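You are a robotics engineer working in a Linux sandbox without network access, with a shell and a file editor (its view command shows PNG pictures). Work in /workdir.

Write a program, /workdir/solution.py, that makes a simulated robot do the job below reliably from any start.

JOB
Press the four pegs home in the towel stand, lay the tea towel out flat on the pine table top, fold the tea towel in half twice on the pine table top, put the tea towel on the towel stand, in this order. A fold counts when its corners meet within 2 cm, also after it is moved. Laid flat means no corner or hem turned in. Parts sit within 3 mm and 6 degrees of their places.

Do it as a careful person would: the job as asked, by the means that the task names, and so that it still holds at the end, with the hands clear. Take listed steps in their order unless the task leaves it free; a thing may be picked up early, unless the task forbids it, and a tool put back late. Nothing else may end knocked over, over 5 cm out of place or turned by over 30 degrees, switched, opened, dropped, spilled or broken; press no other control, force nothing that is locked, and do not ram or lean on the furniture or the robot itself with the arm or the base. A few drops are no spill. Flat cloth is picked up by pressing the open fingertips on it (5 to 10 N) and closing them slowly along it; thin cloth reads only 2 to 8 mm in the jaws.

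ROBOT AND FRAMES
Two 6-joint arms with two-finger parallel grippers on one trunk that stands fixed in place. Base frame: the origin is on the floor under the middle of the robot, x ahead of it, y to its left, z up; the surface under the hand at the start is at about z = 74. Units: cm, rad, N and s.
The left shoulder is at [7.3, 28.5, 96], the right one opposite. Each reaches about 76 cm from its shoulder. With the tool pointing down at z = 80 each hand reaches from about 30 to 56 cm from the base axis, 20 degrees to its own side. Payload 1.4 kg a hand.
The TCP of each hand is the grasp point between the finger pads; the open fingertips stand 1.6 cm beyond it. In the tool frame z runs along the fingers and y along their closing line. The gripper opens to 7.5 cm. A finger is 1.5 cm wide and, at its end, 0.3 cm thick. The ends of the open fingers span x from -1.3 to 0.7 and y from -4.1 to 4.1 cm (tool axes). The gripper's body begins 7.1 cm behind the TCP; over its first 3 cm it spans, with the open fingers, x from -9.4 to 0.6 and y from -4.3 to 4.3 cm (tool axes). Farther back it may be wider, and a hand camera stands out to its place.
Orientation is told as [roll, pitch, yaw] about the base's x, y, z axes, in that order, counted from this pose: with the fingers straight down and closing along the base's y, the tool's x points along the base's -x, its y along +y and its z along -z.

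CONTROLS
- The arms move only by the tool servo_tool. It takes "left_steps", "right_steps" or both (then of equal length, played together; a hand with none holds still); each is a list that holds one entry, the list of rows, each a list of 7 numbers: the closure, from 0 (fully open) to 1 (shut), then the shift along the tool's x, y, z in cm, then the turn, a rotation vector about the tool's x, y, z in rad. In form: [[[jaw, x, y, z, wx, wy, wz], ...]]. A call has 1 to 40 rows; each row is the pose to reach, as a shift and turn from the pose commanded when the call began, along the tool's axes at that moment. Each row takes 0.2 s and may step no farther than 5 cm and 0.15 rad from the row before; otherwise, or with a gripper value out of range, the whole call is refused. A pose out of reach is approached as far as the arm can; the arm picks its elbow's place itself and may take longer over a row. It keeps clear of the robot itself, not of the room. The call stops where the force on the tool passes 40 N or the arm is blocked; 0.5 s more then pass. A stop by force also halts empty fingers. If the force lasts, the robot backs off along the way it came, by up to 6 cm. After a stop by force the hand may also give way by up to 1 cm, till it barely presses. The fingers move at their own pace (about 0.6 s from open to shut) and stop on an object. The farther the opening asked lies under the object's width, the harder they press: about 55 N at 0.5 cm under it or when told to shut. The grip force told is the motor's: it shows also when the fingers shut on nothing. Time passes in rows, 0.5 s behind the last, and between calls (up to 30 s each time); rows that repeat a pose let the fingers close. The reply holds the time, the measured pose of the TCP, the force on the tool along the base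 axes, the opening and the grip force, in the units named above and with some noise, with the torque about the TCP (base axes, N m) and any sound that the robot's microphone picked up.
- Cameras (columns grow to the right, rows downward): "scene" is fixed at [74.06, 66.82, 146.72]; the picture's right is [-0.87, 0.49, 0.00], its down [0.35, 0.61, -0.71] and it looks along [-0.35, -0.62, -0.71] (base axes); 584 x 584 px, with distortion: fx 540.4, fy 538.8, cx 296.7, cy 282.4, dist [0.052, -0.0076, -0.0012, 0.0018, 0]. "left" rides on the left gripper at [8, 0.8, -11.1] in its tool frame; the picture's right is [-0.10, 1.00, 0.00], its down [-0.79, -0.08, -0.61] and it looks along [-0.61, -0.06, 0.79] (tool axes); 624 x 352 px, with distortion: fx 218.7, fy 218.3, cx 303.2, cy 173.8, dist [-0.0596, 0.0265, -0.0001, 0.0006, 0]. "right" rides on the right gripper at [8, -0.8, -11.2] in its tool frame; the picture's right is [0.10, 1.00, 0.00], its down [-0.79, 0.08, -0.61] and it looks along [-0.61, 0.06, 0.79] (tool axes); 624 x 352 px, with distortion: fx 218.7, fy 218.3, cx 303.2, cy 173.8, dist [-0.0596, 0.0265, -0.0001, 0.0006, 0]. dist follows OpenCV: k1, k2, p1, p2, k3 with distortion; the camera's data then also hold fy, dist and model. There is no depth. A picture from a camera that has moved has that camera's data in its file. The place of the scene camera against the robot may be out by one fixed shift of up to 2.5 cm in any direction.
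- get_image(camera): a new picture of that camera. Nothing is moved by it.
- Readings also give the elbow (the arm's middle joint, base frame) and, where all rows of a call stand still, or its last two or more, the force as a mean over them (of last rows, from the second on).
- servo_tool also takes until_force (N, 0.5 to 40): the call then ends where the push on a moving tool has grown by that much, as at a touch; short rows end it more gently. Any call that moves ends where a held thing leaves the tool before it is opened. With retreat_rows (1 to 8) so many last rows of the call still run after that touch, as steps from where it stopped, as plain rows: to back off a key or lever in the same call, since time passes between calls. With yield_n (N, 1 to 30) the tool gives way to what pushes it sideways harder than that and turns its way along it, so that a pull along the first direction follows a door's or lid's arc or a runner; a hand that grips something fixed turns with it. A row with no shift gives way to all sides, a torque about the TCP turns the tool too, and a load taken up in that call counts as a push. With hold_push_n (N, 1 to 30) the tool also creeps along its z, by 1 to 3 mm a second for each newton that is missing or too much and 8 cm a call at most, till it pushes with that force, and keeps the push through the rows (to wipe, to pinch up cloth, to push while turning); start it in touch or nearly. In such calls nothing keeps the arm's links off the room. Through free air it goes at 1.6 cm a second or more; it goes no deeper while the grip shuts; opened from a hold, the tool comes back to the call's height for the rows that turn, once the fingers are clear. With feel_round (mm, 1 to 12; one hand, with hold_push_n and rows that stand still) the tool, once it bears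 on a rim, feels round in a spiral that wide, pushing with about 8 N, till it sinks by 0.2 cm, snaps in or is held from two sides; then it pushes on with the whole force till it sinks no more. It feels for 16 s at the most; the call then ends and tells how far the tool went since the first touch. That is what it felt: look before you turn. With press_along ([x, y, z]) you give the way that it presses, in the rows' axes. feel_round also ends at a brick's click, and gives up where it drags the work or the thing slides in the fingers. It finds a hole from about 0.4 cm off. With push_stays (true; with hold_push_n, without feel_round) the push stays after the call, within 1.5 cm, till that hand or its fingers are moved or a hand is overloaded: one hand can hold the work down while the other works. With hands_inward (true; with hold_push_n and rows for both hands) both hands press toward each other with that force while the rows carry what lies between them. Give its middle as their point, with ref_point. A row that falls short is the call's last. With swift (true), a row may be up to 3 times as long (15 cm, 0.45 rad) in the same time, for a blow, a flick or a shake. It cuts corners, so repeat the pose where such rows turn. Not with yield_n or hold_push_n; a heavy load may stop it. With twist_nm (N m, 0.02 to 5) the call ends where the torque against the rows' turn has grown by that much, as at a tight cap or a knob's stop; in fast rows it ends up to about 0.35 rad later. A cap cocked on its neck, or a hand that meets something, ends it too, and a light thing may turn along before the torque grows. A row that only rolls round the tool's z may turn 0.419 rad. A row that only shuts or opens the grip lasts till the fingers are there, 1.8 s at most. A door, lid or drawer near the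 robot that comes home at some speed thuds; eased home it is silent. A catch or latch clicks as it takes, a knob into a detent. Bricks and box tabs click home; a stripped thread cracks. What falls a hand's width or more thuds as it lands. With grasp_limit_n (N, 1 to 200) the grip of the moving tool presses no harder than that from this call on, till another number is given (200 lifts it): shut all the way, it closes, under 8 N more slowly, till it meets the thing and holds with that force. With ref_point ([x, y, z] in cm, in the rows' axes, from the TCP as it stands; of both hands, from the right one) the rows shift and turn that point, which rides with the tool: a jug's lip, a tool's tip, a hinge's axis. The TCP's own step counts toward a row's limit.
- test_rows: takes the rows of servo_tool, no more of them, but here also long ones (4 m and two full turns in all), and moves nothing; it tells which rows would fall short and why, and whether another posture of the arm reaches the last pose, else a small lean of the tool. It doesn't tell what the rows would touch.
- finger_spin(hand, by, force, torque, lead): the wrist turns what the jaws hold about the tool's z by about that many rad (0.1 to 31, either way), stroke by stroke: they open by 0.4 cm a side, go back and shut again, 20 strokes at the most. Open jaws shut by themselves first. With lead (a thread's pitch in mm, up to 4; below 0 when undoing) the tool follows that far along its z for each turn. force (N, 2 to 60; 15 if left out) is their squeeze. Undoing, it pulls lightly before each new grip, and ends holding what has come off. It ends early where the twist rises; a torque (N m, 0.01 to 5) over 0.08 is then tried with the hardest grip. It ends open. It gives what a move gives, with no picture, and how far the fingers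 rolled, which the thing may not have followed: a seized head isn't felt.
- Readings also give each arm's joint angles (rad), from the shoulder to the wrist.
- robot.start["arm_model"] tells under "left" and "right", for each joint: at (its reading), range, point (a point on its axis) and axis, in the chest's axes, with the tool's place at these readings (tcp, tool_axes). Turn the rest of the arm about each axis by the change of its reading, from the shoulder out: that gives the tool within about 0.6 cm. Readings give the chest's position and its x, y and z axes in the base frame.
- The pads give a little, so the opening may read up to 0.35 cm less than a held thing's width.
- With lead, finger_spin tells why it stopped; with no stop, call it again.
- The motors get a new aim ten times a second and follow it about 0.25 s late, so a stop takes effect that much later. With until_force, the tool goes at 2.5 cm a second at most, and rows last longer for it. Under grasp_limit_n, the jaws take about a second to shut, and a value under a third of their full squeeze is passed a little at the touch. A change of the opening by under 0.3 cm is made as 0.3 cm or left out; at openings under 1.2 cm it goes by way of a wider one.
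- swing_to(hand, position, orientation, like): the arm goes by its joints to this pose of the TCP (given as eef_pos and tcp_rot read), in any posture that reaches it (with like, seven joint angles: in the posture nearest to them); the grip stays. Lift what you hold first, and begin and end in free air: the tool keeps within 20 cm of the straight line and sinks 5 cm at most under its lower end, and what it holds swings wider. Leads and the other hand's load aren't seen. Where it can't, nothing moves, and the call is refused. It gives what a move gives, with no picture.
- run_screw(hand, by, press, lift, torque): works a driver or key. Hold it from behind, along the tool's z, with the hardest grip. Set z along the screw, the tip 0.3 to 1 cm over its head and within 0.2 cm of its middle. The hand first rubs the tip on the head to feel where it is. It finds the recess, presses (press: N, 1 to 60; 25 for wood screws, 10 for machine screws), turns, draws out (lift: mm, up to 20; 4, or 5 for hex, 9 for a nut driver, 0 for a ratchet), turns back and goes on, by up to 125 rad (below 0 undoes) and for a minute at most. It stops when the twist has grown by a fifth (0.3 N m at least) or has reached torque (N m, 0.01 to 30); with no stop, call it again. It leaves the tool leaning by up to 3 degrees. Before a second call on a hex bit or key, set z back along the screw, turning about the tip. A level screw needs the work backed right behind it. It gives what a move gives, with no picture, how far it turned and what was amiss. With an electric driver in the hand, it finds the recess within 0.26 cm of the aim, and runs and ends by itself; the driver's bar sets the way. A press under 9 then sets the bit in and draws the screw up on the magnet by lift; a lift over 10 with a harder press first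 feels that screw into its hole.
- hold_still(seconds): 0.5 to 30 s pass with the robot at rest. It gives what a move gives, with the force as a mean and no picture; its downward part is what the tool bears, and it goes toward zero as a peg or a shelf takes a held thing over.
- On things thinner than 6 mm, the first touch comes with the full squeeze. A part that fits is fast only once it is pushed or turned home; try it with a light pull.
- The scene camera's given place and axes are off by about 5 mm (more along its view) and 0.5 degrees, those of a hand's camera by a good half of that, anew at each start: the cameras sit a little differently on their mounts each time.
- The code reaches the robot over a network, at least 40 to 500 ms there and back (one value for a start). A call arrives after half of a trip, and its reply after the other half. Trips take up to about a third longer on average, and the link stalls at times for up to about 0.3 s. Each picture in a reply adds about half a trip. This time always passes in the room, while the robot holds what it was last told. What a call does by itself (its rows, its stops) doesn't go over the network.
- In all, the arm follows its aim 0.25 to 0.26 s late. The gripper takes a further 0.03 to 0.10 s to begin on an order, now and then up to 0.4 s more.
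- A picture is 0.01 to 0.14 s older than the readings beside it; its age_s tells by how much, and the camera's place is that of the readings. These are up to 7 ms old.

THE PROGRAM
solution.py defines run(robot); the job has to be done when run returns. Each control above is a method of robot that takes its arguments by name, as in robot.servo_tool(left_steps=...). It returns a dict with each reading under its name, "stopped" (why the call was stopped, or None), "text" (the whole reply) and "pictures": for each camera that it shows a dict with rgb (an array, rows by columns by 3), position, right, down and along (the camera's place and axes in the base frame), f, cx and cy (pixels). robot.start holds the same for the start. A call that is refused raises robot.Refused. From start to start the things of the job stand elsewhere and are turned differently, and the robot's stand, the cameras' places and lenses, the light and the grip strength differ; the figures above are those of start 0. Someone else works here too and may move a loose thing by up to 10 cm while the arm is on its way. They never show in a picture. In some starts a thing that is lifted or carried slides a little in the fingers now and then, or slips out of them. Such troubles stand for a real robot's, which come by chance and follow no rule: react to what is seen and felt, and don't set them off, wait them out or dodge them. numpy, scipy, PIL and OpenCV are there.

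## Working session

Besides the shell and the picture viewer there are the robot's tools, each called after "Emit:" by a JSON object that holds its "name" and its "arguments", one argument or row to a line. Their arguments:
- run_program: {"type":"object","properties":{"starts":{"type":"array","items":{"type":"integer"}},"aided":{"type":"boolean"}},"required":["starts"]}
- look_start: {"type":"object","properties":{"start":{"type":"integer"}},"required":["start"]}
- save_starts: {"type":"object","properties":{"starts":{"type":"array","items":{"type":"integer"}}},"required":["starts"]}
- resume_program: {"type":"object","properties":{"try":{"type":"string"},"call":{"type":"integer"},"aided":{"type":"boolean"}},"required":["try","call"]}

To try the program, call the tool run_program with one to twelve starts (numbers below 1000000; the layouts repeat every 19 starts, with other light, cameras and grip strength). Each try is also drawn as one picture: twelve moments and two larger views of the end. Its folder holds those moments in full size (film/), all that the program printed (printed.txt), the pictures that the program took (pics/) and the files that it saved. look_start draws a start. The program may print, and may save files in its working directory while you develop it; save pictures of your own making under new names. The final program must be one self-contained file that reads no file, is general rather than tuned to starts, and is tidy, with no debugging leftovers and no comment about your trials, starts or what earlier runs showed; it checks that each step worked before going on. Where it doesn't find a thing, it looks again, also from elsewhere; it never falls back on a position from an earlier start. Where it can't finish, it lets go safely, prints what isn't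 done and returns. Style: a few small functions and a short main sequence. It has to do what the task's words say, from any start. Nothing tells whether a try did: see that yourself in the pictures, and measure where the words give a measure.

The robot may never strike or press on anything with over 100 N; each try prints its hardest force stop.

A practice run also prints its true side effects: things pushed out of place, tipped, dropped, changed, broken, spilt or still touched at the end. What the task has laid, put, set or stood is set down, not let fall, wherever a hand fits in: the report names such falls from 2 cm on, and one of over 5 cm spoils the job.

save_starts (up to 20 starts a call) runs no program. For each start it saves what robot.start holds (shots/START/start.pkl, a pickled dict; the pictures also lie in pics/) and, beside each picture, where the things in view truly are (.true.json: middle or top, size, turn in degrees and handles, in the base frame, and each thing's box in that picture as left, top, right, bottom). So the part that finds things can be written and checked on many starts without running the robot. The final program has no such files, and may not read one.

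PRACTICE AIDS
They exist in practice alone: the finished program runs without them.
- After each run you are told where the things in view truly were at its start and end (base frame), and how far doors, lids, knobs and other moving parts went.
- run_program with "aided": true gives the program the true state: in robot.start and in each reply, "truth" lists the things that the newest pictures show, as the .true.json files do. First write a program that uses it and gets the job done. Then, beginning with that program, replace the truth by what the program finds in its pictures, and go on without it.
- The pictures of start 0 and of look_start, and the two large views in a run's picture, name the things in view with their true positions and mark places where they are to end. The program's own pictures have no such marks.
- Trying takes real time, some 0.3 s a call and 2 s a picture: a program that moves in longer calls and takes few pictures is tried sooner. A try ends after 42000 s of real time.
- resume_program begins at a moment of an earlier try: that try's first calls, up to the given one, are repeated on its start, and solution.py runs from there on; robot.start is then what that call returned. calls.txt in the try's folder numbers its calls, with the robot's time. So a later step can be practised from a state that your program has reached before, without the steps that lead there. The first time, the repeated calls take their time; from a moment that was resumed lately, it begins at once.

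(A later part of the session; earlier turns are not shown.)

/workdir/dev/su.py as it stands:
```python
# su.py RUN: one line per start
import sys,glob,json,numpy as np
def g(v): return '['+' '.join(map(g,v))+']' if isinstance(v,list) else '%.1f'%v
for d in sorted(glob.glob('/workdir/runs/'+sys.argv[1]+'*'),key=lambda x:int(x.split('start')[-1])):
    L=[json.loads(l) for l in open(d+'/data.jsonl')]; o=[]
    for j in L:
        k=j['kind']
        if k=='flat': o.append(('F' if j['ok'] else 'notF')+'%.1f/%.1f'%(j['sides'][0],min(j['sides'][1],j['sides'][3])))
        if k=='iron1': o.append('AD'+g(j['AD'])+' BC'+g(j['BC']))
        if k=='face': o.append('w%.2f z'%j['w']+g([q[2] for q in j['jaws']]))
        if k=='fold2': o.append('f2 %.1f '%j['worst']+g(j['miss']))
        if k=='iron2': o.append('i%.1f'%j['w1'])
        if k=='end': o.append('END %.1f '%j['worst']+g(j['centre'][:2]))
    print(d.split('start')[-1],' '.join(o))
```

Emit:
{"name": "run_program", "arguments": {
  "starts": [71,72,73,74,75,76,77,78,79,80,81,82],
  "aided": true
}}

```text
start 71: the program ran to its end; ended at 381 s after 304 calls; force stops 0; side effects: tea towel is still touched; picture: runs/103_start71/film.png
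truly, at the start (base frame, cm): towel stand middle [52.2, 27.8, 74.8], turned -106.0 degrees; pine peg middle [36.8, -23.6, 77.4], turned -91.0 degrees; pine peg middle [36.7, -28.8, 77.4], turned -91.0 degrees; pine peg middle [36.6, -34.0, 77.4], turned -91.0 degrees; pine peg middle [36.5, -39.2, 77.4], turned -91.0 degrees; tea towel middle [58.4, -30.1, 75.2], its own corners [[44.1, -16.2, 74.1], [46.0, -40.5, 74.1], [71.2, -42.8, 74.1], [70.9, -19.5, 74.1]], 48% lying open; pine table top top [69.5, 40.0, 74.0], turned -90.0 degrees; towel stand top [52.2, 27.8, 75.7], turned -106.0 degrees; peg tray middle [36.6, -31.4, 74.6], turned -91.0 degrees
truly, at the end (base frame, cm): towel stand middle [52.0, 27.8, 74.8], turned -105.0 degrees; pine peg middle [43.4, 42.9, 77.6], turned 0.0 degrees; pine peg middle [67.0, 36.3, 77.5], turned -6.0 degrees; pine peg middle [60.5, 12.8, 77.5], turned -17.0 degrees; pine peg middle [37.0, 19.3, 77.5], turned -7.0 degrees; tea towel middle [58.7, -30.9, 75.1], its own corners [[45.1, -16.7, 76.8], [53.3, -46.7, 74.3], [71.2, -42.8, 74.1], [70.9, -19.5, 74.1]], 51% lying open; pine table top top [69.5, 40.0, 74.0], turned -90.0 degrees; towel stand top [52.0, 27.8, 75.7], turned -105.0 degrees; peg tray middle [36.6, -31.4, 74.6], turned -91.0 degrees
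<run_path>.Trouble: the towel slipped out of the fingers
real s 445

start 72: the program ran to its end; ended at 341 s after 215 calls; force stops 0; side effects: none; picture: runs/103_start72/film.png
truly, at the start (base frame, cm): towel stand middle [51.7, 41.1, 74.8], turned -104.0 degrees; pine peg middle [36.8, -19.1, 77.4], turned -89.0 degrees; pine peg middle [36.9, -24.3, 77.4], turned -89.0 degrees; pine peg middle [36.9, -29.5, 77.4], turned -89.0 degrees; pine peg middle [37.0, -34.7, 77.4], turned -89.0 degrees; tea towel middle [58.4, -30.1, 75.2], its own corners [[44.1, -16.2, 74.1], [46.0, -40.5, 74.1], [71.2, -42.8, 74.1], [70.9, -19.5, 74.1]], 48% lying open; pine table top top [69.5, 40.0, 74.0], turned -90.0 degrees; towel stand top [51.7, 41.1, 75.7], turned -104.0 degrees; peg tray middle [36.9, -26.9, 74.6], turned -89.0 degrees
truly, at the end (base frame, cm): towel stand middle [51.8, 41.1, 74.8], turned -104.0 degrees; pine peg middle [36.8, -19.1, 77.4], turned -89.0 degrees; pine peg middle [37.7, -6.5, 74.9], turned -46.0 degrees; pine peg middle [41.0, -4.4, 74.9], turned -136.0 degrees; pine peg middle [37.0, -34.7, 77.4], turned -89.0 degrees; tea towel middle [58.4, -30.1, 75.2], its own corners [[44.1, -16.2, 74.1], [46.0, -40.5, 74.1], [71.2, -42.8, 74.1], [70.9, -19.5, 74.1]], 48% lying open; pine table top top [69.5, 40.0, 74.0], turned -90.0 degrees; towel stand top [51.8, 41.1, 75.7], turned -104.0 degrees; peg tray middle [36.9, -26.9, 74.6], turned -89.0 degrees
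<run_path>.Trouble: the peg is not in the fingers
real s 330

start 73: the program ran to its end; ended at 1031 s after 610 calls; force stops 0; side effects: none; picture: runs/103_start73/film.png
truly, at the start (base frame, cm): towel stand middle [49.5, 39.2, 74.8], turned -81.0 degrees; pine peg middle [36.6, -23.7, 77.4], turned -91.0 degrees; pine peg middle [36.5, -28.9, 77.4], turned -91.0 degrees; pine peg middle [36.4, -34.1, 77.4], turned -91.0 degrees; pine peg middle [36.3, -39.3, 77.4], turned -91.0 degrees; tea towel middle [58.4, -30.1, 75.2], its own corners [[44.1, -16.2, 74.1], [46.0, -40.5, 74.1], [71.2, -42.8, 74.1], [70.9, -19.5, 74.1]], 48% lying open; pine table top top [69.5, 40.0, 74.0], turned -90.0 degrees; towel stand top [49.5, 39.2, 75.7], turned -81.0 degrees; peg tray middle [36.4, -31.5, 74.6], turned -91.0 degrees
truly, at the end (base frame, cm): towel stand middle [49.2, 39.0, 74.8], turned -81.0 degrees; pine peg middle [59.5, 52.9, 77.5], turned 8.0 degrees; pine peg middle [35.3, 49.3, 77.5], turned 19.0 degrees; pine peg middle [63.1, 28.8, 77.5], turned 5.0 degrees; pine peg middle [39.0, 25.1, 77.5], turned 2.0 degrees; tea towel middle [50.5, 38.8, 76.3], its own corners [[38.1, 37.1, 76.0], [38.4, 35.8, 75.8], [38.7, 36.2, 76.0], [38.9, 39.1, 76.3]], 27% lying open; pine table top top [69.5, 40.0, 74.0], turned -90.0 degrees; towel stand top [49.2, 39.0, 75.7], turned -81.0 degrees; peg tray middle [36.4, -31.5, 74.6], turned -91.0 degrees
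real s 1677

start 74: the program ran to its end; ended at 825 s after 618 calls; force stops 0; side effects: none; picture: runs/103_start74/film.png
truly, at the start (base frame, cm): towel stand middle [49.2, 34.2, 74.8], turned -74.0 degrees; pine peg middle [37.0, -23.4, 77.4], turned -89.0 degrees; pine peg middle [37.1, -28.6, 77.4], turned -89.0 degrees; pine peg middle [37.1, -33.8, 77.4], turned -89.0 degrees; pine peg middle [37.2, -39.0, 77.4], turned -89.0 degrees; tea towel middle [58.4, -30.1, 75.2], its own corners [[44.1, -16.2, 74.1], [46.0, -40.5, 74.1], [71.2, -42.8, 74.1], [70.9, -19.5, 74.1]], 48% lying open; pine table top top [69.5, 40.0, 74.0], turned -90.0 degrees; towel stand top [49.2, 34.2, 75.7], turned -74.0 degrees; peg tray middle [37.1, -31.2, 74.6], turned -89.0 degrees
truly, at the end (base frame, cm): towel stand middle [49.0, 34.0, 74.8], turned -75.0 degrees; pine peg middle [64.1, 25.5, 77.5], turned -26.0 degrees; pine peg middle [57.5, 49.0, 77.5], turned 5.0 degrees; pine peg middle [34.0, 42.5, 77.5], turned 26.0 degrees; pine peg middle [40.5, 19.0, 77.5], turned -10.0 degrees; tea towel middle [48.5, 36.0, 76.5], its own corners [[37.6, 31.0, 76.6], [37.6, 29.9, 76.2], [37.4, 30.8, 76.0], [37.8, 31.9, 76.3]], 26% lying open; pine table top top [69.5, 40.0, 74.0], turned -90.0 degrees; towel stand top [49.0, 34.0, 75.7], turned -75.0 degrees; peg tray middle [37.1, -31.2, 74.6], turned -89.0 degrees
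real s 1374

start 75: the program ran to its end; ended at 728 s after 548 calls; force stops 0; side effects: none; picture: runs/103_start75/film.png
truly, at the start (base frame, cm): towel stand middle [51.1, 36.0, 74.8], turned -68.0 degrees; pine peg middle [37.5, -20.9, 77.4], turned -89.0 degrees; pine peg middle [37.6, -26.1, 77.4], turned -89.0 degrees; pine peg middle [37.7, -31.3, 77.4], turned -89.0 degrees; pine peg middle [37.8, -36.5, 77.4], turned -89.0 degrees; tea towel middle [58.4, -30.1, 75.2], its own corners [[44.1, -16.2, 74.1], [46.0, -40.5, 74.1], [71.2, -42.8, 74.1], [70.9, -19.5, 74.1]], 48% lying open; pine table top top [69.5, 40.0, 74.0], turned -90.0 degrees; towel stand top [51.1, 36.0, 75.7], turned -68.0 degrees; peg tray middle [37.7, -28.7, 74.6], turned -89.0 degrees
truly, at the end (base frame, cm): towel stand middle [51.0, 35.9, 74.8], turned -68.0 degrees; pine peg middle [67.0, 29.3, 77.5], turned -20.0 degrees; pine peg middle [57.6, 51.9, 77.5], turned 8.0 degrees; pine peg middle [35.1, 42.6, 77.5], turned 19.0 degrees; pine peg middle [44.4, 20.0, 77.5], turned -6.0 degrees; tea towel middle [61.9, -19.0, 74.2], its own corners [[40.7, -2.4, 74.1], [47.1, -35.3, 74.1], [80.9, -35.7, 74.1], [80.2, -1.9, 74.1]], 95% lying open; pine table top top [69.5, 40.0, 74.0], turned -90.0 degrees; towel stand top [51.0, 35.9, 75.7], turned -68.0 degrees; peg tray middle [37.7, -28.7, 74.6], turned -89.0 degrees
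<run_path>.Trouble: the towel does not lie flat
real s 1210

start 76: the program ran to its end; ended at 477 s after 295 calls; force stops 0; side effects: tea towel is still touched; picture: runs/103_start76/film.png
truly, at the start (base frame, cm): towel stand middle [47.8, 27.0, 74.8], turned -93.0 degrees; pine peg middle [35.9, -19.9, 77.4], turned -88.0 degrees; pine peg middle [36.2, -25.0, 77.4], turned -88.0 degrees; pine peg middle [36.4, -30.2, 77.4], turned -88.0 degrees; pine peg middle [36.6, -35.4, 77.4], turned -88.0 degrees; tea towel middle [58.4, -30.1, 75.2], its own corners [[44.1, -16.2, 74.1], [46.0, -40.5, 74.1], [71.2, -42.8, 74.1], [70.9, -19.5, 74.1]], 48% lying open; pine table top top [69.5, 40.0, 74.0], turned -90.0 degrees; towel stand top [47.8, 27.0, 75.7], turned -93.0 degrees; peg tray middle [36.3, -27.6, 74.6], turned -88.0 degrees
truly, at the end (base frame, cm): towel stand middle [47.8, 27.1, 74.8], turned -93.0 degrees; pine peg middle [59.3, 14.2, 77.5], turned -37.0 degrees; pine peg middle [60.7, 38.6, 77.5], turned -1.0 degrees; pine peg middle [36.3, 40.0, 77.5], turned 19.0 degrees; pine peg middle [34.9, 15.6, 77.5], turned -16.0 degrees; tea towel middle [58.6, -31.0, 75.1], its own corners [[43.8, -16.5, 74.9], [53.8, -47.0, 73.7], [71.3, -42.9, 74.1], [70.9, -19.5, 74.1]], 51% lying open; pine table top top [69.5, 40.0, 74.0], turned -90.0 degrees; towel stand top [47.8, 27.1, 75.7], turned -93.0 degrees; peg tray middle [36.3, -27.7, 74.6], turned -88.0 degrees
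<run_path>.Trouble: right hand out of reach, approached as far as the arm can: row 1 (row 1: the arm can't take that pose from this posture; short by 
real s 499

start 77: the program ran to its end; ended at 443 s after 307 calls; force stops 0; side effects: tea towel is still touched; picture: runs/103_start77/film.png
truly, at the start (base frame, cm): towel stand middle [51.6, 34.0, 74.8], turned -111.0 degrees; pine peg middle [37.6, -23.8, 77.4], turned -94.0 degrees; pine peg middle [37.2, -29.0, 77.4], turned -94.0 degrees; pine peg middle [36.9, -34.2, 77.4], turned -94.0 degrees; pine peg middle [36.5, -39.4, 77.4], turned -94.0 degrees; tea towel middle [58.4, -30.1, 75.2], its own corners [[44.1, -16.2, 74.1], [46.0, -40.5, 74.1], [71.2, -42.8, 74.1], [70.9, -19.5, 74.1]], 48% lying open; pine table top top [69.5, 40.0, 74.0], turned -90.0 degrees; towel stand top [51.6, 34.0, 75.7], turned -111.0 degrees; peg tray middle [37.1, -31.6, 74.6], turned -94.0 degrees
truly, at the end (base frame, cm): towel stand middle [51.0, 33.9, 74.8], turned -111.0 degrees; pine peg middle [66.8, 40.8, 77.5], turned -11.0 degrees; pine peg middle [44.0, 49.7, 77.5], turned 13.0 degrees; pine peg middle [35.2, 26.9, 77.5], turned -2.0 degrees; pine peg middle [58.0, 18.1, 77.5], turned -4.0 degrees; tea towel middle [58.9, -30.6, 75.1], its own corners [[45.1, -15.7, 75.2], [55.8, -45.4, 74.1], [71.2, -42.8, 74.1], [70.9, -19.5, 74.1]], 48% lying open; pine table top top [69.5, 40.0, 74.0], turned -90.0 degrees; towel stand top [51.0, 33.9, 75.7], turned -111.0 degrees; peg tray middle [37.1, -31.6, 74.6], turned -94.0 degrees
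<run_path>.Trouble: the towel slipped out of the fingers
real s 500

start 78: the program ran to its end; ended at 364 s after 307 calls; force stops 1, the hardest at 40 N; side effects: tea towel is still touched; picture: runs/103_start78/film.png
truly, at the start (base frame, cm): towel stand middle [49.7, 41.4, 74.8], turned -82.0 degrees; pine peg middle [37.3, -19.6, 77.4], turned -95.0 degrees; pine peg middle [36.9, -24.8, 77.4], turned -95.0 degrees; pine peg middle [36.5, -30.0, 77.4], turned -95.0 degrees; pine peg middle [36.0, -35.2, 77.4], turned -95.0 degrees; tea towel middle [58.4, -30.1, 75.2], its own corners [[44.1, -16.2, 74.1], [46.0, -40.5, 74.1], [71.2, -42.8, 74.1], [70.9, -19.5, 74.1]], 48% lying open; pine table top top [69.5, 40.0, 74.0], turned -90.0 degrees; towel stand top [49.7, 41.4, 75.7], turned -82.0 degrees; peg tray middle [36.7, -27.4, 74.6], turned -95.0 degrees
truly, at the end (base frame, cm): towel stand middle [49.7, 41.4, 74.8], turned -82.0 degrees; pine peg middle [63.4, 31.0, 77.5], turned -22.0 degrees; pine peg middle [36.0, 51.9, 77.5], turned 16.0 degrees; pine peg middle [60.2, 55.2, 77.5], turned 12.0 degrees; pine peg middle [39.1, 27.7, 77.5], turned -7.0 degrees; tea towel middle [58.8, -30.7, 75.1], its own corners [[45.5, -14.6, 74.2], [53.8, -46.4, 74.0], [71.2, -42.8, 74.1], [70.9, -19.5, 74.1]], 49% lying open; pine table top top [69.5, 40.0, 74.0], turned -90.0 degrees; towel stand top [49.7, 41.4, 75.7], turned -82.0 degrees; peg tray middle [36.7, -27.4, 74.6], turned -95.0 degrees
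<run_path>.Trouble: right hand out of reach, approached as far as the arm can: row 1 (row 1: the arm can't take that pose from this posture; short by 
real s 414

start 79: the program ran to its end; ended at 909 s after 627 calls; force stops 0; side effects: none; picture: runs/103_start79/film.png
truly, at the start (base frame, cm): towel stand middle [51.1, 34.1, 74.8], turned -65.0 degrees; pine peg middle [35.9, -23.4, 77.4], turned -89.0 degrees; pine peg middle [36.0, -28.6, 77.4], turned -89.0 degrees; pine peg middle [36.1, -33.8, 77.4], turned -89.0 degrees; pine peg middle [36.2, -39.0, 77.4], turned -89.0 degrees; tea towel middle [58.4, -30.1, 75.2], its own corners [[44.1, -16.2, 74.1], [46.0, -40.5, 74.1], [71.2, -42.8, 74.1], [70.9, -19.5, 74.1]], 48% lying open; pine table top top [69.5, 40.0, 74.0], turned -90.0 degrees; towel stand top [51.1, 34.1, 75.7], turned -65.0 degrees; peg tray middle [36.0, -31.2, 74.6], turned -89.0 degrees
truly, at the end (base frame, cm): towel stand middle [51.0, 34.1, 74.8], turned -65.0 degrees; pine peg middle [57.0, 50.3, 77.5], turned -1.0 degrees; pine peg middle [34.8, 40.0, 77.5], turned 6.0 degrees; pine peg middle [67.2, 28.2, 77.5], turned 6.0 degrees; pine peg middle [45.1, 17.9, 77.5], turned -6.0 degrees; tea towel middle [52.5, 34.9, 76.6], its own corners [[42.0, 29.5, 76.3], [42.3, 30.9, 75.8], [40.9, 30.2, 75.9], [41.7, 30.2, 76.1]], 26% lying open; pine table top top [69.5, 40.0, 74.0], turned -90.0 degrees; towel stand top [51.0, 34.1, 75.7], turned -65.0 degrees; peg tray middle [36.0, -31.2, 74.6], turned -89.0 degrees
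real s 1521

start 80: the program ran to its end; ended at 368 s after 298 calls; force stops 0; side effects: tea towel is still touched; picture: runs/103_start80/film.png
truly, at the start (base frame, cm): towel stand middle [52.1, 24.2, 74.8], turned -116.0 degrees; pine peg middle [36.4, -20.9, 77.4], turned -86.0 degrees; pine peg middle [36.8, -26.1, 77.4], turned -86.0 degrees; pine peg middle [37.2, -31.3, 77.4], turned -86.0 degrees; pine peg middle [37.5, -36.5, 77.4], turned -86.0 degrees; tea towel middle [58.4, -30.1, 75.2], its own corners [[44.1, -16.2, 74.1], [46.0, -40.5, 74.1], [71.2, -42.8, 74.1], [70.9, -19.5, 74.1]], 48% lying open; pine table top top [69.5, 40.0, 74.0], turned -90.0 degrees; towel stand top [52.1, 24.2, 75.7], turned -116.0 degrees; peg tray middle [37.0, -28.7, 74.6], turned -86.0 degrees
truly, at the end (base frame, cm): towel stand middle [52.0, 24.2, 74.8], turned -116.0 degrees; pine peg middle [35.6, 18.7, 77.5], turned -37.0 degrees; pine peg middle [46.4, 40.6, 77.5], turned 5.0 degrees; pine peg middle [68.4, 29.7, 77.5], turned -2.0 degrees; pine peg middle [57.5, 7.9, 77.6], turned -15.0 degrees; tea towel middle [58.9, -30.9, 75.1], its own corners [[45.6, -15.9, 75.1], [53.7, -46.9, 73.9], [71.3, -42.8, 74.1], [70.9, -19.5, 74.1]], 49% lying open; pine table top top [69.5, 40.0, 74.0], turned -90.0 degrees; towel stand top [52.0, 24.2, 75.7], turned -116.0 degrees; peg tray middle [37.0, -28.7, 74.6], turned -86.0 degrees
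<run_path>.Trouble: right hand out of reach, approached as far as the arm can: row 1 (row 1: the arm can't take that pose from this posture; short by 
real s 416

start 81: the program ran to its end; ended at 702 s after 572 calls; force stops 0; side effects: none; picture: runs/103_start81/film.png
truly, at the start (base frame, cm): towel stand middle [49.5, 34.2, 74.8], turned -69.0 degrees; pine peg middle [38.3, -23.5, 77.4], turned -93.0 degrees; pine peg middle [38.0, -28.7, 77.4], turned -93.0 degrees; pine peg middle [37.7, -33.9, 77.4], turned -93.0 degrees; pine peg middle [37.4, -39.1, 77.4], turned -93.0 degrees; tea towel middle [58.4, -30.1, 75.2], its own corners [[44.1, -16.2, 74.1], [46.0, -40.5, 74.1], [71.2, -42.8, 74.1], [70.9, -19.5, 74.1]], 48% lying open; pine table top top [69.5, 40.0, 74.0], turned -90.0 degrees; towel stand top [49.5, 34.2, 75.7], turned -69.0 degrees; peg tray middle [37.8, -31.3, 74.6], turned -93.0 degrees
truly, at the end (base frame, cm): towel stand middle [49.3, 34.3, 74.8], turned -69.0 degrees; pine peg middle [33.5, 41.3, 77.5], turned 2.0 degrees; pine peg middle [56.4, 50.0, 77.5], turned 8.0 degrees; pine peg middle [65.0, 27.2, 77.5], turned -6.0 degrees; pine peg middle [42.2, 18.5, 77.5], turned -9.0 degrees; tea towel middle [62.9, -14.1, 74.2], its own corners [[38.9, -3.1, 74.3], [48.5, -35.2, 74.3], [86.8, -24.1, 74.1], [75.4, 8.0, 74.1]], 99% lying open; pine table top top [69.5, 40.0, 74.0], turned -90.0 degrees; towel stand top [49.3, 34.3, 75.7], turned -69.0 degrees; peg tray middle [37.9, -31.3, 74.6], turned -93.0 degrees
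<run_path>.Trouble: the towel does not lie flat
real s 1129

start 82: the program ran to its end; ended at 364 s after 271 calls; force stops 0; side effects: none; picture: runs/103_start82/film.png
truly, at the start (base frame, cm): towel stand middle [50.0, 33.9, 74.8], turned -97.0 degrees; pine peg middle [35.8, -19.5, 77.4], turned -89.0 degrees; pine peg middle [35.9, -24.7, 77.4], turned -89.0 degrees; pine peg middle [36.0, -29.9, 77.4], turned -89.0 degrees; pine peg middle [36.0, -35.1, 77.4], turned -89.0 degrees; tea towel middle [58.4, -30.1, 75.2], its own corners [[44.1, -16.2, 74.1], [46.0, -40.5, 74.1], [71.2, -42.8, 74.1], [70.9, -19.5, 74.1]], 48% lying open; pine table top top [69.5, 40.0, 74.0], turned -90.0 degrees; towel stand top [50.0, 33.9, 75.7], turned -97.0 degrees; peg tray middle [35.9, -27.3, 74.6], turned -89.0 degrees
truly, at the end (base frame, cm): towel stand middle [49.9, 33.8, 74.8], turned -97.0 degrees; pine peg middle [63.4, 44.5, 77.5], turned -8.0 degrees; pine peg middle [43.2, -4.4, 74.9], turned -117.0 degrees; pine peg middle [39.2, 47.3, 77.5], turned 18.0 degrees; pine peg middle [36.1, -2.1, 74.9], turned 110.0 degrees; tea towel middle [58.4, -30.1, 75.2], its own corners [[44.1, -16.2, 74.1], [46.0, -40.5, 74.1], [71.2, -42.8, 74.1], [70.9, -19.5, 74.1]], 48% lying open; pine table top top [69.5, 40.0, 74.0], turned -90.0 degrees; towel stand top [49.9, 33.8, 75.7], turned -97.0 degrees; peg tray middle [35.9, -27.3, 74.6], turned -89.0 degrees
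<run_path>.Trouble: no peg is to be seen
real s 328
```

```bash
cd /workdir; python3 dev/su.py 103 2>&1 | cut -c1-440; grep -H "Trouble\|Error\|!! servo_tool None" runs/103*/log.txt | grep -v raise | cut -c1-200
```

```text
71 w0.00 z[0.8]
72 
73 w0.15 z[-1.0] w0.17 z[-1.3] F33.7/39.4 w0.14 z[-1.3] w0.18 z[-1.3] AD[-1.9 -0.5 0.0] BC[0.0 -0.1 0.1] w0.23 z[-2.5 -2.0] f2 3.6 [[-1.2 0.4 0.1] [0.1 -0.2 -0.1] [-0.1 0.2 0.1] [-1.8 2.8 0.3]] i3.5 w0.39 z[-2.8 -1.5 -1.7 -1.5] i3.4 END 3.4 [0.9 -0.2]
74 w0.16 z[-1.8] w0.16 z[-1.6] F33.5/39.4 w0.19 z[-1.3] w0.19 z[-1.3] AD[-0.2 0.1 0.2] BC[0.3 0.6 0.4] w0.24 z[-2.2 -1.6] f2 1.6 [[0.0 0.1 0.5] [0.3 -0.2 -0.1] [-0.3 0.2 0.1] [-0.1 1.2 0.3]] i1.6 w0.43 z[-3.6 -1.5 -3.0 -2.8] i2.0 END 2.0 [-0.6 1.5]
75 w0.23 z[-1.6] w0.18 z[-1.5] notF33.9/33.4 w0.25 z[-2.0] w0.20 z[-1.1] notF33.6/33.5 w0.22 z[-1.9] w0.20 z[-1.3] notF33.5/33.8
76 w7.49 z[3.5]
77 w0.00 z[1.8]
78 w7.49 z[5.3]
79 w0.16 z[-0.9] w0.20 z[-1.4] F33.6/39.5 w0.12 z[-0.5] w0.18 z[-1.3] AD[-0.3 0.1 0.1] BC[0.8 0.8 0.4] w0.23 z[-2.3 -1.6] f2 1.4 [[0.3 -0.7 0.5] [0.4 0.5 -0.1] [-0.4 -0.5 0.1] [0.1 -0.1 0.2]] i1.4 w0.40 z[-2.6 -0.8 -2.4 -2.3] i1.6 END 1.6 [0.7 0.8]
80 w7.50 z[3.7]
81 w0.14 z[-0.6] w0.20 z[-2.2] notF33.5/38.1 w0.16 z[-1.6] w0.20 z[-1.4] notF33.7/38.2 w0.14 z[-1.1] w0.22 z[-1.5] notF33.5/38.1
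82 
runs/103_start71/log.txt:<run_path>.Trouble: the towel slipped out of the fingers
runs/103_start72/log.txt:<run_path>.Trouble: the peg is not in the fingers
runs/103_start74/log.txt: 687.7 c518 p130   !! servo_tool None stopped in row 4 (left hand): the held thing left the tool; the commanded pose is now the measured one
runs/103_start75/log.txt:<run_path>.Trouble: the towel does not lie flat
runs/103_start76/log.txt:<run_path>.Trouble: right hand out of reach, approached as far as the arm can: row 1 (row 1: the arm can't take that pose from this posture; short by 0.6 cm and 0.017 rad)
runs/103_start77/log.txt:<run_path>.Trouble: the towel slipped out of the fingers
runs/103_start78/log.txt:<run_path>.Trouble: right hand out of reach, approached as far as the arm can: row 1 (row 1: the arm can't take that pose from this posture; short by 0.9 cm and 0.07 rad)
runs/103_start80/log.txt:<run_path>.Trouble: right hand out of reach, approached as far as the arm can: row 1 (row 1: the arm can't take that pose from this posture; short by 1.5 cm and 0.035 rad)
runs/103_start81/log.txt:<run_path>.Trouble: the towel does not lie flat
runs/103_start82/log.txt:<run_path>.Trouble: no peg is to be seen
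```

```bash
cd /workdir; for s in 72 82; do echo == $s; grep -v -E "^  File|^    |   fit|shifts" runs/103_start$s/log.txt | cut -c1-210 | head -42; done
```

```text
== 72
  31.7 c18 p6 calibration [52.24, 40.75, -14.18] [[0.07, -0.2, 0.31], [-0.47, -4.39, 0.09], [0.04, -3.68, 4.78]] [0.85, -1.27, -0.78] 5.63 [4, 4, 4, 3, 3] [51.7, 41.1, 74.8]
  55.5 c34 p10 carried 1.68 [true [40.4, -3.8, 79.9] tilt 1 inhand [-0.7, -0.0, 1.6] tohole ]
  81.2 c52 p15 held [2.47, -0.26, 2.9] 48 [true [40.0, -3.7, 80.3] tilt 3 inhand [0.8, 0.2, 0.3] tohole ]
  97.1 c61 p18 peck [-1.44, -0.97, 0.0] foot [0.92, 0.56, 0.27] hole [-0.53, -0.41, 0.27] land [0.03, 0.25, 0.25] 1.64 [true [67.8, 51.0, 78.7] tilt 3 inhand [0.9, -0.1, 0.5] tohole [-1.25, -0.98]]
 102.5 c64 p19 peck [0.28, -0.12, 0.0] foot [-0.82, -0.43, 0.19] hole [-0.55, -0.55, 0.19] land [-0.21, 0.26, 0.19] 1.64 [true [66.2, 50.1, 78.7] tilt 4 inhand [0.8, -0.1, 0.6] tohole [0.45, -0.08]]
 107.8 c67 p20 peck [0.24, -0.11, 0.0] foot [-0.81, -0.44, 0.19] hole [-0.57, -0.55, 0.19] land [-0.35, 0.29, 0.19] 1.64 [true [66.2, 50.0, 78.7] tilt 3 inhand [0.8, -0.1, 0.5] tohole [0.45, 0.02]]
 112.9 c70 p21 peck [0.1, -0.01, 0.0] foot [-0.66, -0.53, 0.16] hole [-0.56, -0.54, 0.16] land [-0.29, 0.24, 0.15] 1.64 [true [66.4, 50.0, 78.7] tilt 4 inhand [0.7, -0.1, 0.6] tohole [0.25, 0.02]]
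 117.4 c72 p21 press 13 -0.37 -0.05
 121.9 c75 p22 peck [0.1, 0.08, 0.0] foot [-0.44, -0.58, 0.1] hole [-0.35, -0.5, 0.1] land [-0.18, 0.24, 0.12] 1.64 [true [66.5, 49.9, 78.7] tilt 8 inhand [0.8, -0.1, 0.5] tohole [0.15, 0.12]]
 126.3 c77 p22 press 13 -0.43 -0.19
 130.8 c80 p23 peck [0.08, 0.04, 0.0] foot [-0.35, -0.51, 0.13] hole [-0.27, -0.47, 0.13] land [-0.15, 0.27, 0.08] 1.64 [true [66.6, 50.0, 78.7] tilt 10 inhand [0.8, -0.1, 0.5] tohole [0.05, 0.02]]
 135.3 c82 p23 press 13 -0.42 -0.16
 139.6 c85 p24 peck [0.34, 0.15, 0.0] foot [-0.46, -0.57, 0.1] hole [-0.12, -0.42, 0.1] land [-0.25, 0.2, 0.1] 1.64 [true [66.5, 49.9, 78.7] tilt 12 inhand [0.8, -0.1, 0.4] tohole [0.15, 0.12]]
 144.2 c87 p24 press 13 -0.46 -0.1
 148.5 c90 p25 peck [-0.21, -0.16, 0.0] foot [-0.35, -0.45, 0.03] hole [-0.55, -0.61, 0.03] land [-0.29, 0.24, 0.03] 1.64 [true [66.6, 50.0, 78.6] tilt 16 inhand [0.8, -0.1, 0.5] tohole [0.05, 0.02]]
 153.0 c92 p25 press 13 -0.54 -0.23
 157.4 c95 p26 peck [-0.06, -0.08, 0.0] foot [-0.22, -0.44, -0.08] hole [-0.28, -0.52, -0.08] land [-0.13, 0.3, -0.03] 1.64 [true [66.6, 50.0, 78.6] tilt 18 inhand [0.8, -0.1, 0.3] tohole [0.05, 0.02]]
 162.0 c97 p26 press 13 -0.6 -0.28
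 166.2 c100 p27 peck [0.32, 0.17, 0.0] foot [-0.34, -0.55, 0.08] hole [-0.01, -0.38, 0.08] land [-0.27, 0.22, -0.02] 1.64 [true [66.5, 49.9, 78.7] tilt 21 inhand [0.8, -0.1, 0.3] tohole [0.15, 0.12]]
 170.8 c102 p27 press 13 -0.58 -0.3
 177.7 c106 p28 carried 1.64 [true [39.5, -2.9, 80.5] tilt 23 inhand [0.7, 0.1, -0.1] tohole ]
 183.5 c109 p28 RETRY the peg did not go into its hole
 218.2 c133 p33 carried 1.64 [true [40.3, -3.9, 80.0] tilt 1 inhand [-0.5, -0.0, 1.7] tohole ]
 243.6 c151 p38 held [2.92, 0.25, 2.47] 48 [true [37.7, -6.5, 74.9] tilt 90 inhand [4.6, -1.7, 4.1] tohole ]
 243.6 c151 p38 RETRY the peg is not in the fingers
 273.4 c171 p43 held [2.98, 0.26, 2.31] 48 [true [37.7, -6.5, 74.9] tilt 90 inhand [4.6, -1.6, 4.2] tohole ]
 273.4 c171 p43 RETRY the peg is not in the fingers
 303.7 c191 p48 held [2.85, 0.25, 2.5] 48 [true [37.7, -6.5, 74.9] tilt 90 inhand [4.5, -1.6, 4.4] tohole ]
 303.7 c191 p48 RETRY the peg is not in the fingers
 333.5 c211 p53 held [2.73, 0.23, 2.56] 48 [true [37.7, -6.5, 74.9] tilt 90 inhand [4.4, -1.7, 4.4] tohole ]
 333.5 c211 p53 RETRY the peg is not in the fingers
 341.1 c215 p53 Traceback (most recent call last):
<run_path>.Trouble: the peg is not in the fingers

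== 82
  28.5 c18 p6 calibration [50.31, 33.97, -6.23] [[-0.19, -0.15, -0.02], [0.5, 2.48, 0.15], [0.68, 2.41, 0.88]] [0.74, -0.34, -0.73] 3.19 [4, 4, 3, 3, 3] [50.0, 33.9, 74.8]
  49.4 c34 p10 carried 1.64 [true [40.1, -4.1, 80.2] tilt 1 inhand [-0.2, -0.0, 1.3] tohole ]
  72.4 c52 p15 held [1.76, -0.1, 3.41] 32 [true [40.1, -3.9, 80.3] tilt 0 inhand [0.6, 0.4, 0.7] tohole ]
  86.2 c61 p18 peck [-0.52, -0.33, 0.0] foot [0.73, 0.29, -0.23] hole [0.21, -0.04, -0.23] land [-0.12, 0.04, -0.19] 1.67 [true [64.1, 45.0, 78.7] tilt 0 inhand [0.6, 0.1, 0.4] tohole [-0.45, -0.43]]
  90.8 c64 p19 peck [0.15, 0.09, 0.0] foot [0.14, -0.06, -0.59] hole [0.3, 0.03, -0.59] land [-0.18, 0.04, -0.58] 1.67 [true [63.6, 44.6, 78.3] tilt 0 inhand [0.5, -0.0, 0.4] tohole [0.05, -0.03]]
  94.7 c66 p19 press 13 -1.24 -0.69
  97.0 c67 p19   !! servo_tool snap None
  98.8 c68 p19 press 22 -2.0 -1.09
 103.6 c72 p20 DONE [true [63.4, 44.6, 77.5] tilt 0 inhand [2.1, -0.2, 6.8] tohole [0.15, -0.13]]
 126.5 c89 p24 carried 1.67 [true [39.9, -4.2, 80.2] tilt 0 inhand [-0.1, -0.1, 1.2] tohole ]
 149.2 c107 p29 held [0.7, -0.01, 4.17] 10 [true [39.7, -4.0, 80.1] tilt 1 inhand [0.3, 0.3, 1.3] tohole ]
 162.5 c116 p32 peck [-0.52, -0.41, 0.0] foot [0.6, 0.43, -0.26] hole [0.08, 0.02, -0.26] land [-0.2, 0.05, -0.25] 1.64 [true [39.7, 47.8, 78.7] tilt 1 inhand [0.3, -0.1, 0.9] tohole [-0.47, -0.35]]
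 167.1 c119 p33 peck [0.08, 0.13, 0.0] foot [0.04, -0.0, -0.54] hole [0.11, 0.12, -0.54] land [-0.23, -0.01, -0.54] 1.66 [true [39.2, 47.4, 78.4] tilt 1 inhand [0.3, -0.0, 1.0] tohole [0.03, 0.05]]
 170.4 c121 p33 press 13 -1.0 -0.8
 172.1 c122 p33   !! servo_tool snap None
 173.4 c123 p33 press 22 -1.51 -1.19
 177.6 c127 p34 DONE [true [39.2, 47.3, 77.5] tilt 0 inhand [1.2, -0.1, 7.4] tohole [0.03, 0.15]]
 199.1 c144 p38 carried 1.66 [true [39.9, -4.1, 80.1] tilt 0 inhand [-0.1, 0.0, 1.1] tohole ]
 222.1 c162 p43 held [1.69, -0.04, 4.08] 24 [true [42.8, -5.3, 74.9] tilt 90 inhand [1.4, 0.1, 6.4] tohole ]
 222.1 c162 p43 RETRY the peg is not in the fingers
 258.7 c189 p49 carried 1.64 [true [39.8, -4.2, 80.2] tilt 0 inhand [-0.0, -0.0, 1.1] tohole ]
 282.3 c207 p54 held [1.54, 0.57, 3.74] 24 [true [43.2, -4.4, 74.9] tilt 90 inhand [0.5, -1.2, 6.8] tohole ]
 282.3 c207 p54 RETRY the peg is not in the fingers
 308.2 c227 p59 RETRY no peg is to be seen
 333.1 c247 p64 RETRY no peg is to be seen
 357.9 c267 p69 RETRY no peg is to be seen
 363.6 c271 p69 Traceback (most recent call last):
<run_path>.Trouble: no peg is to be seen
```

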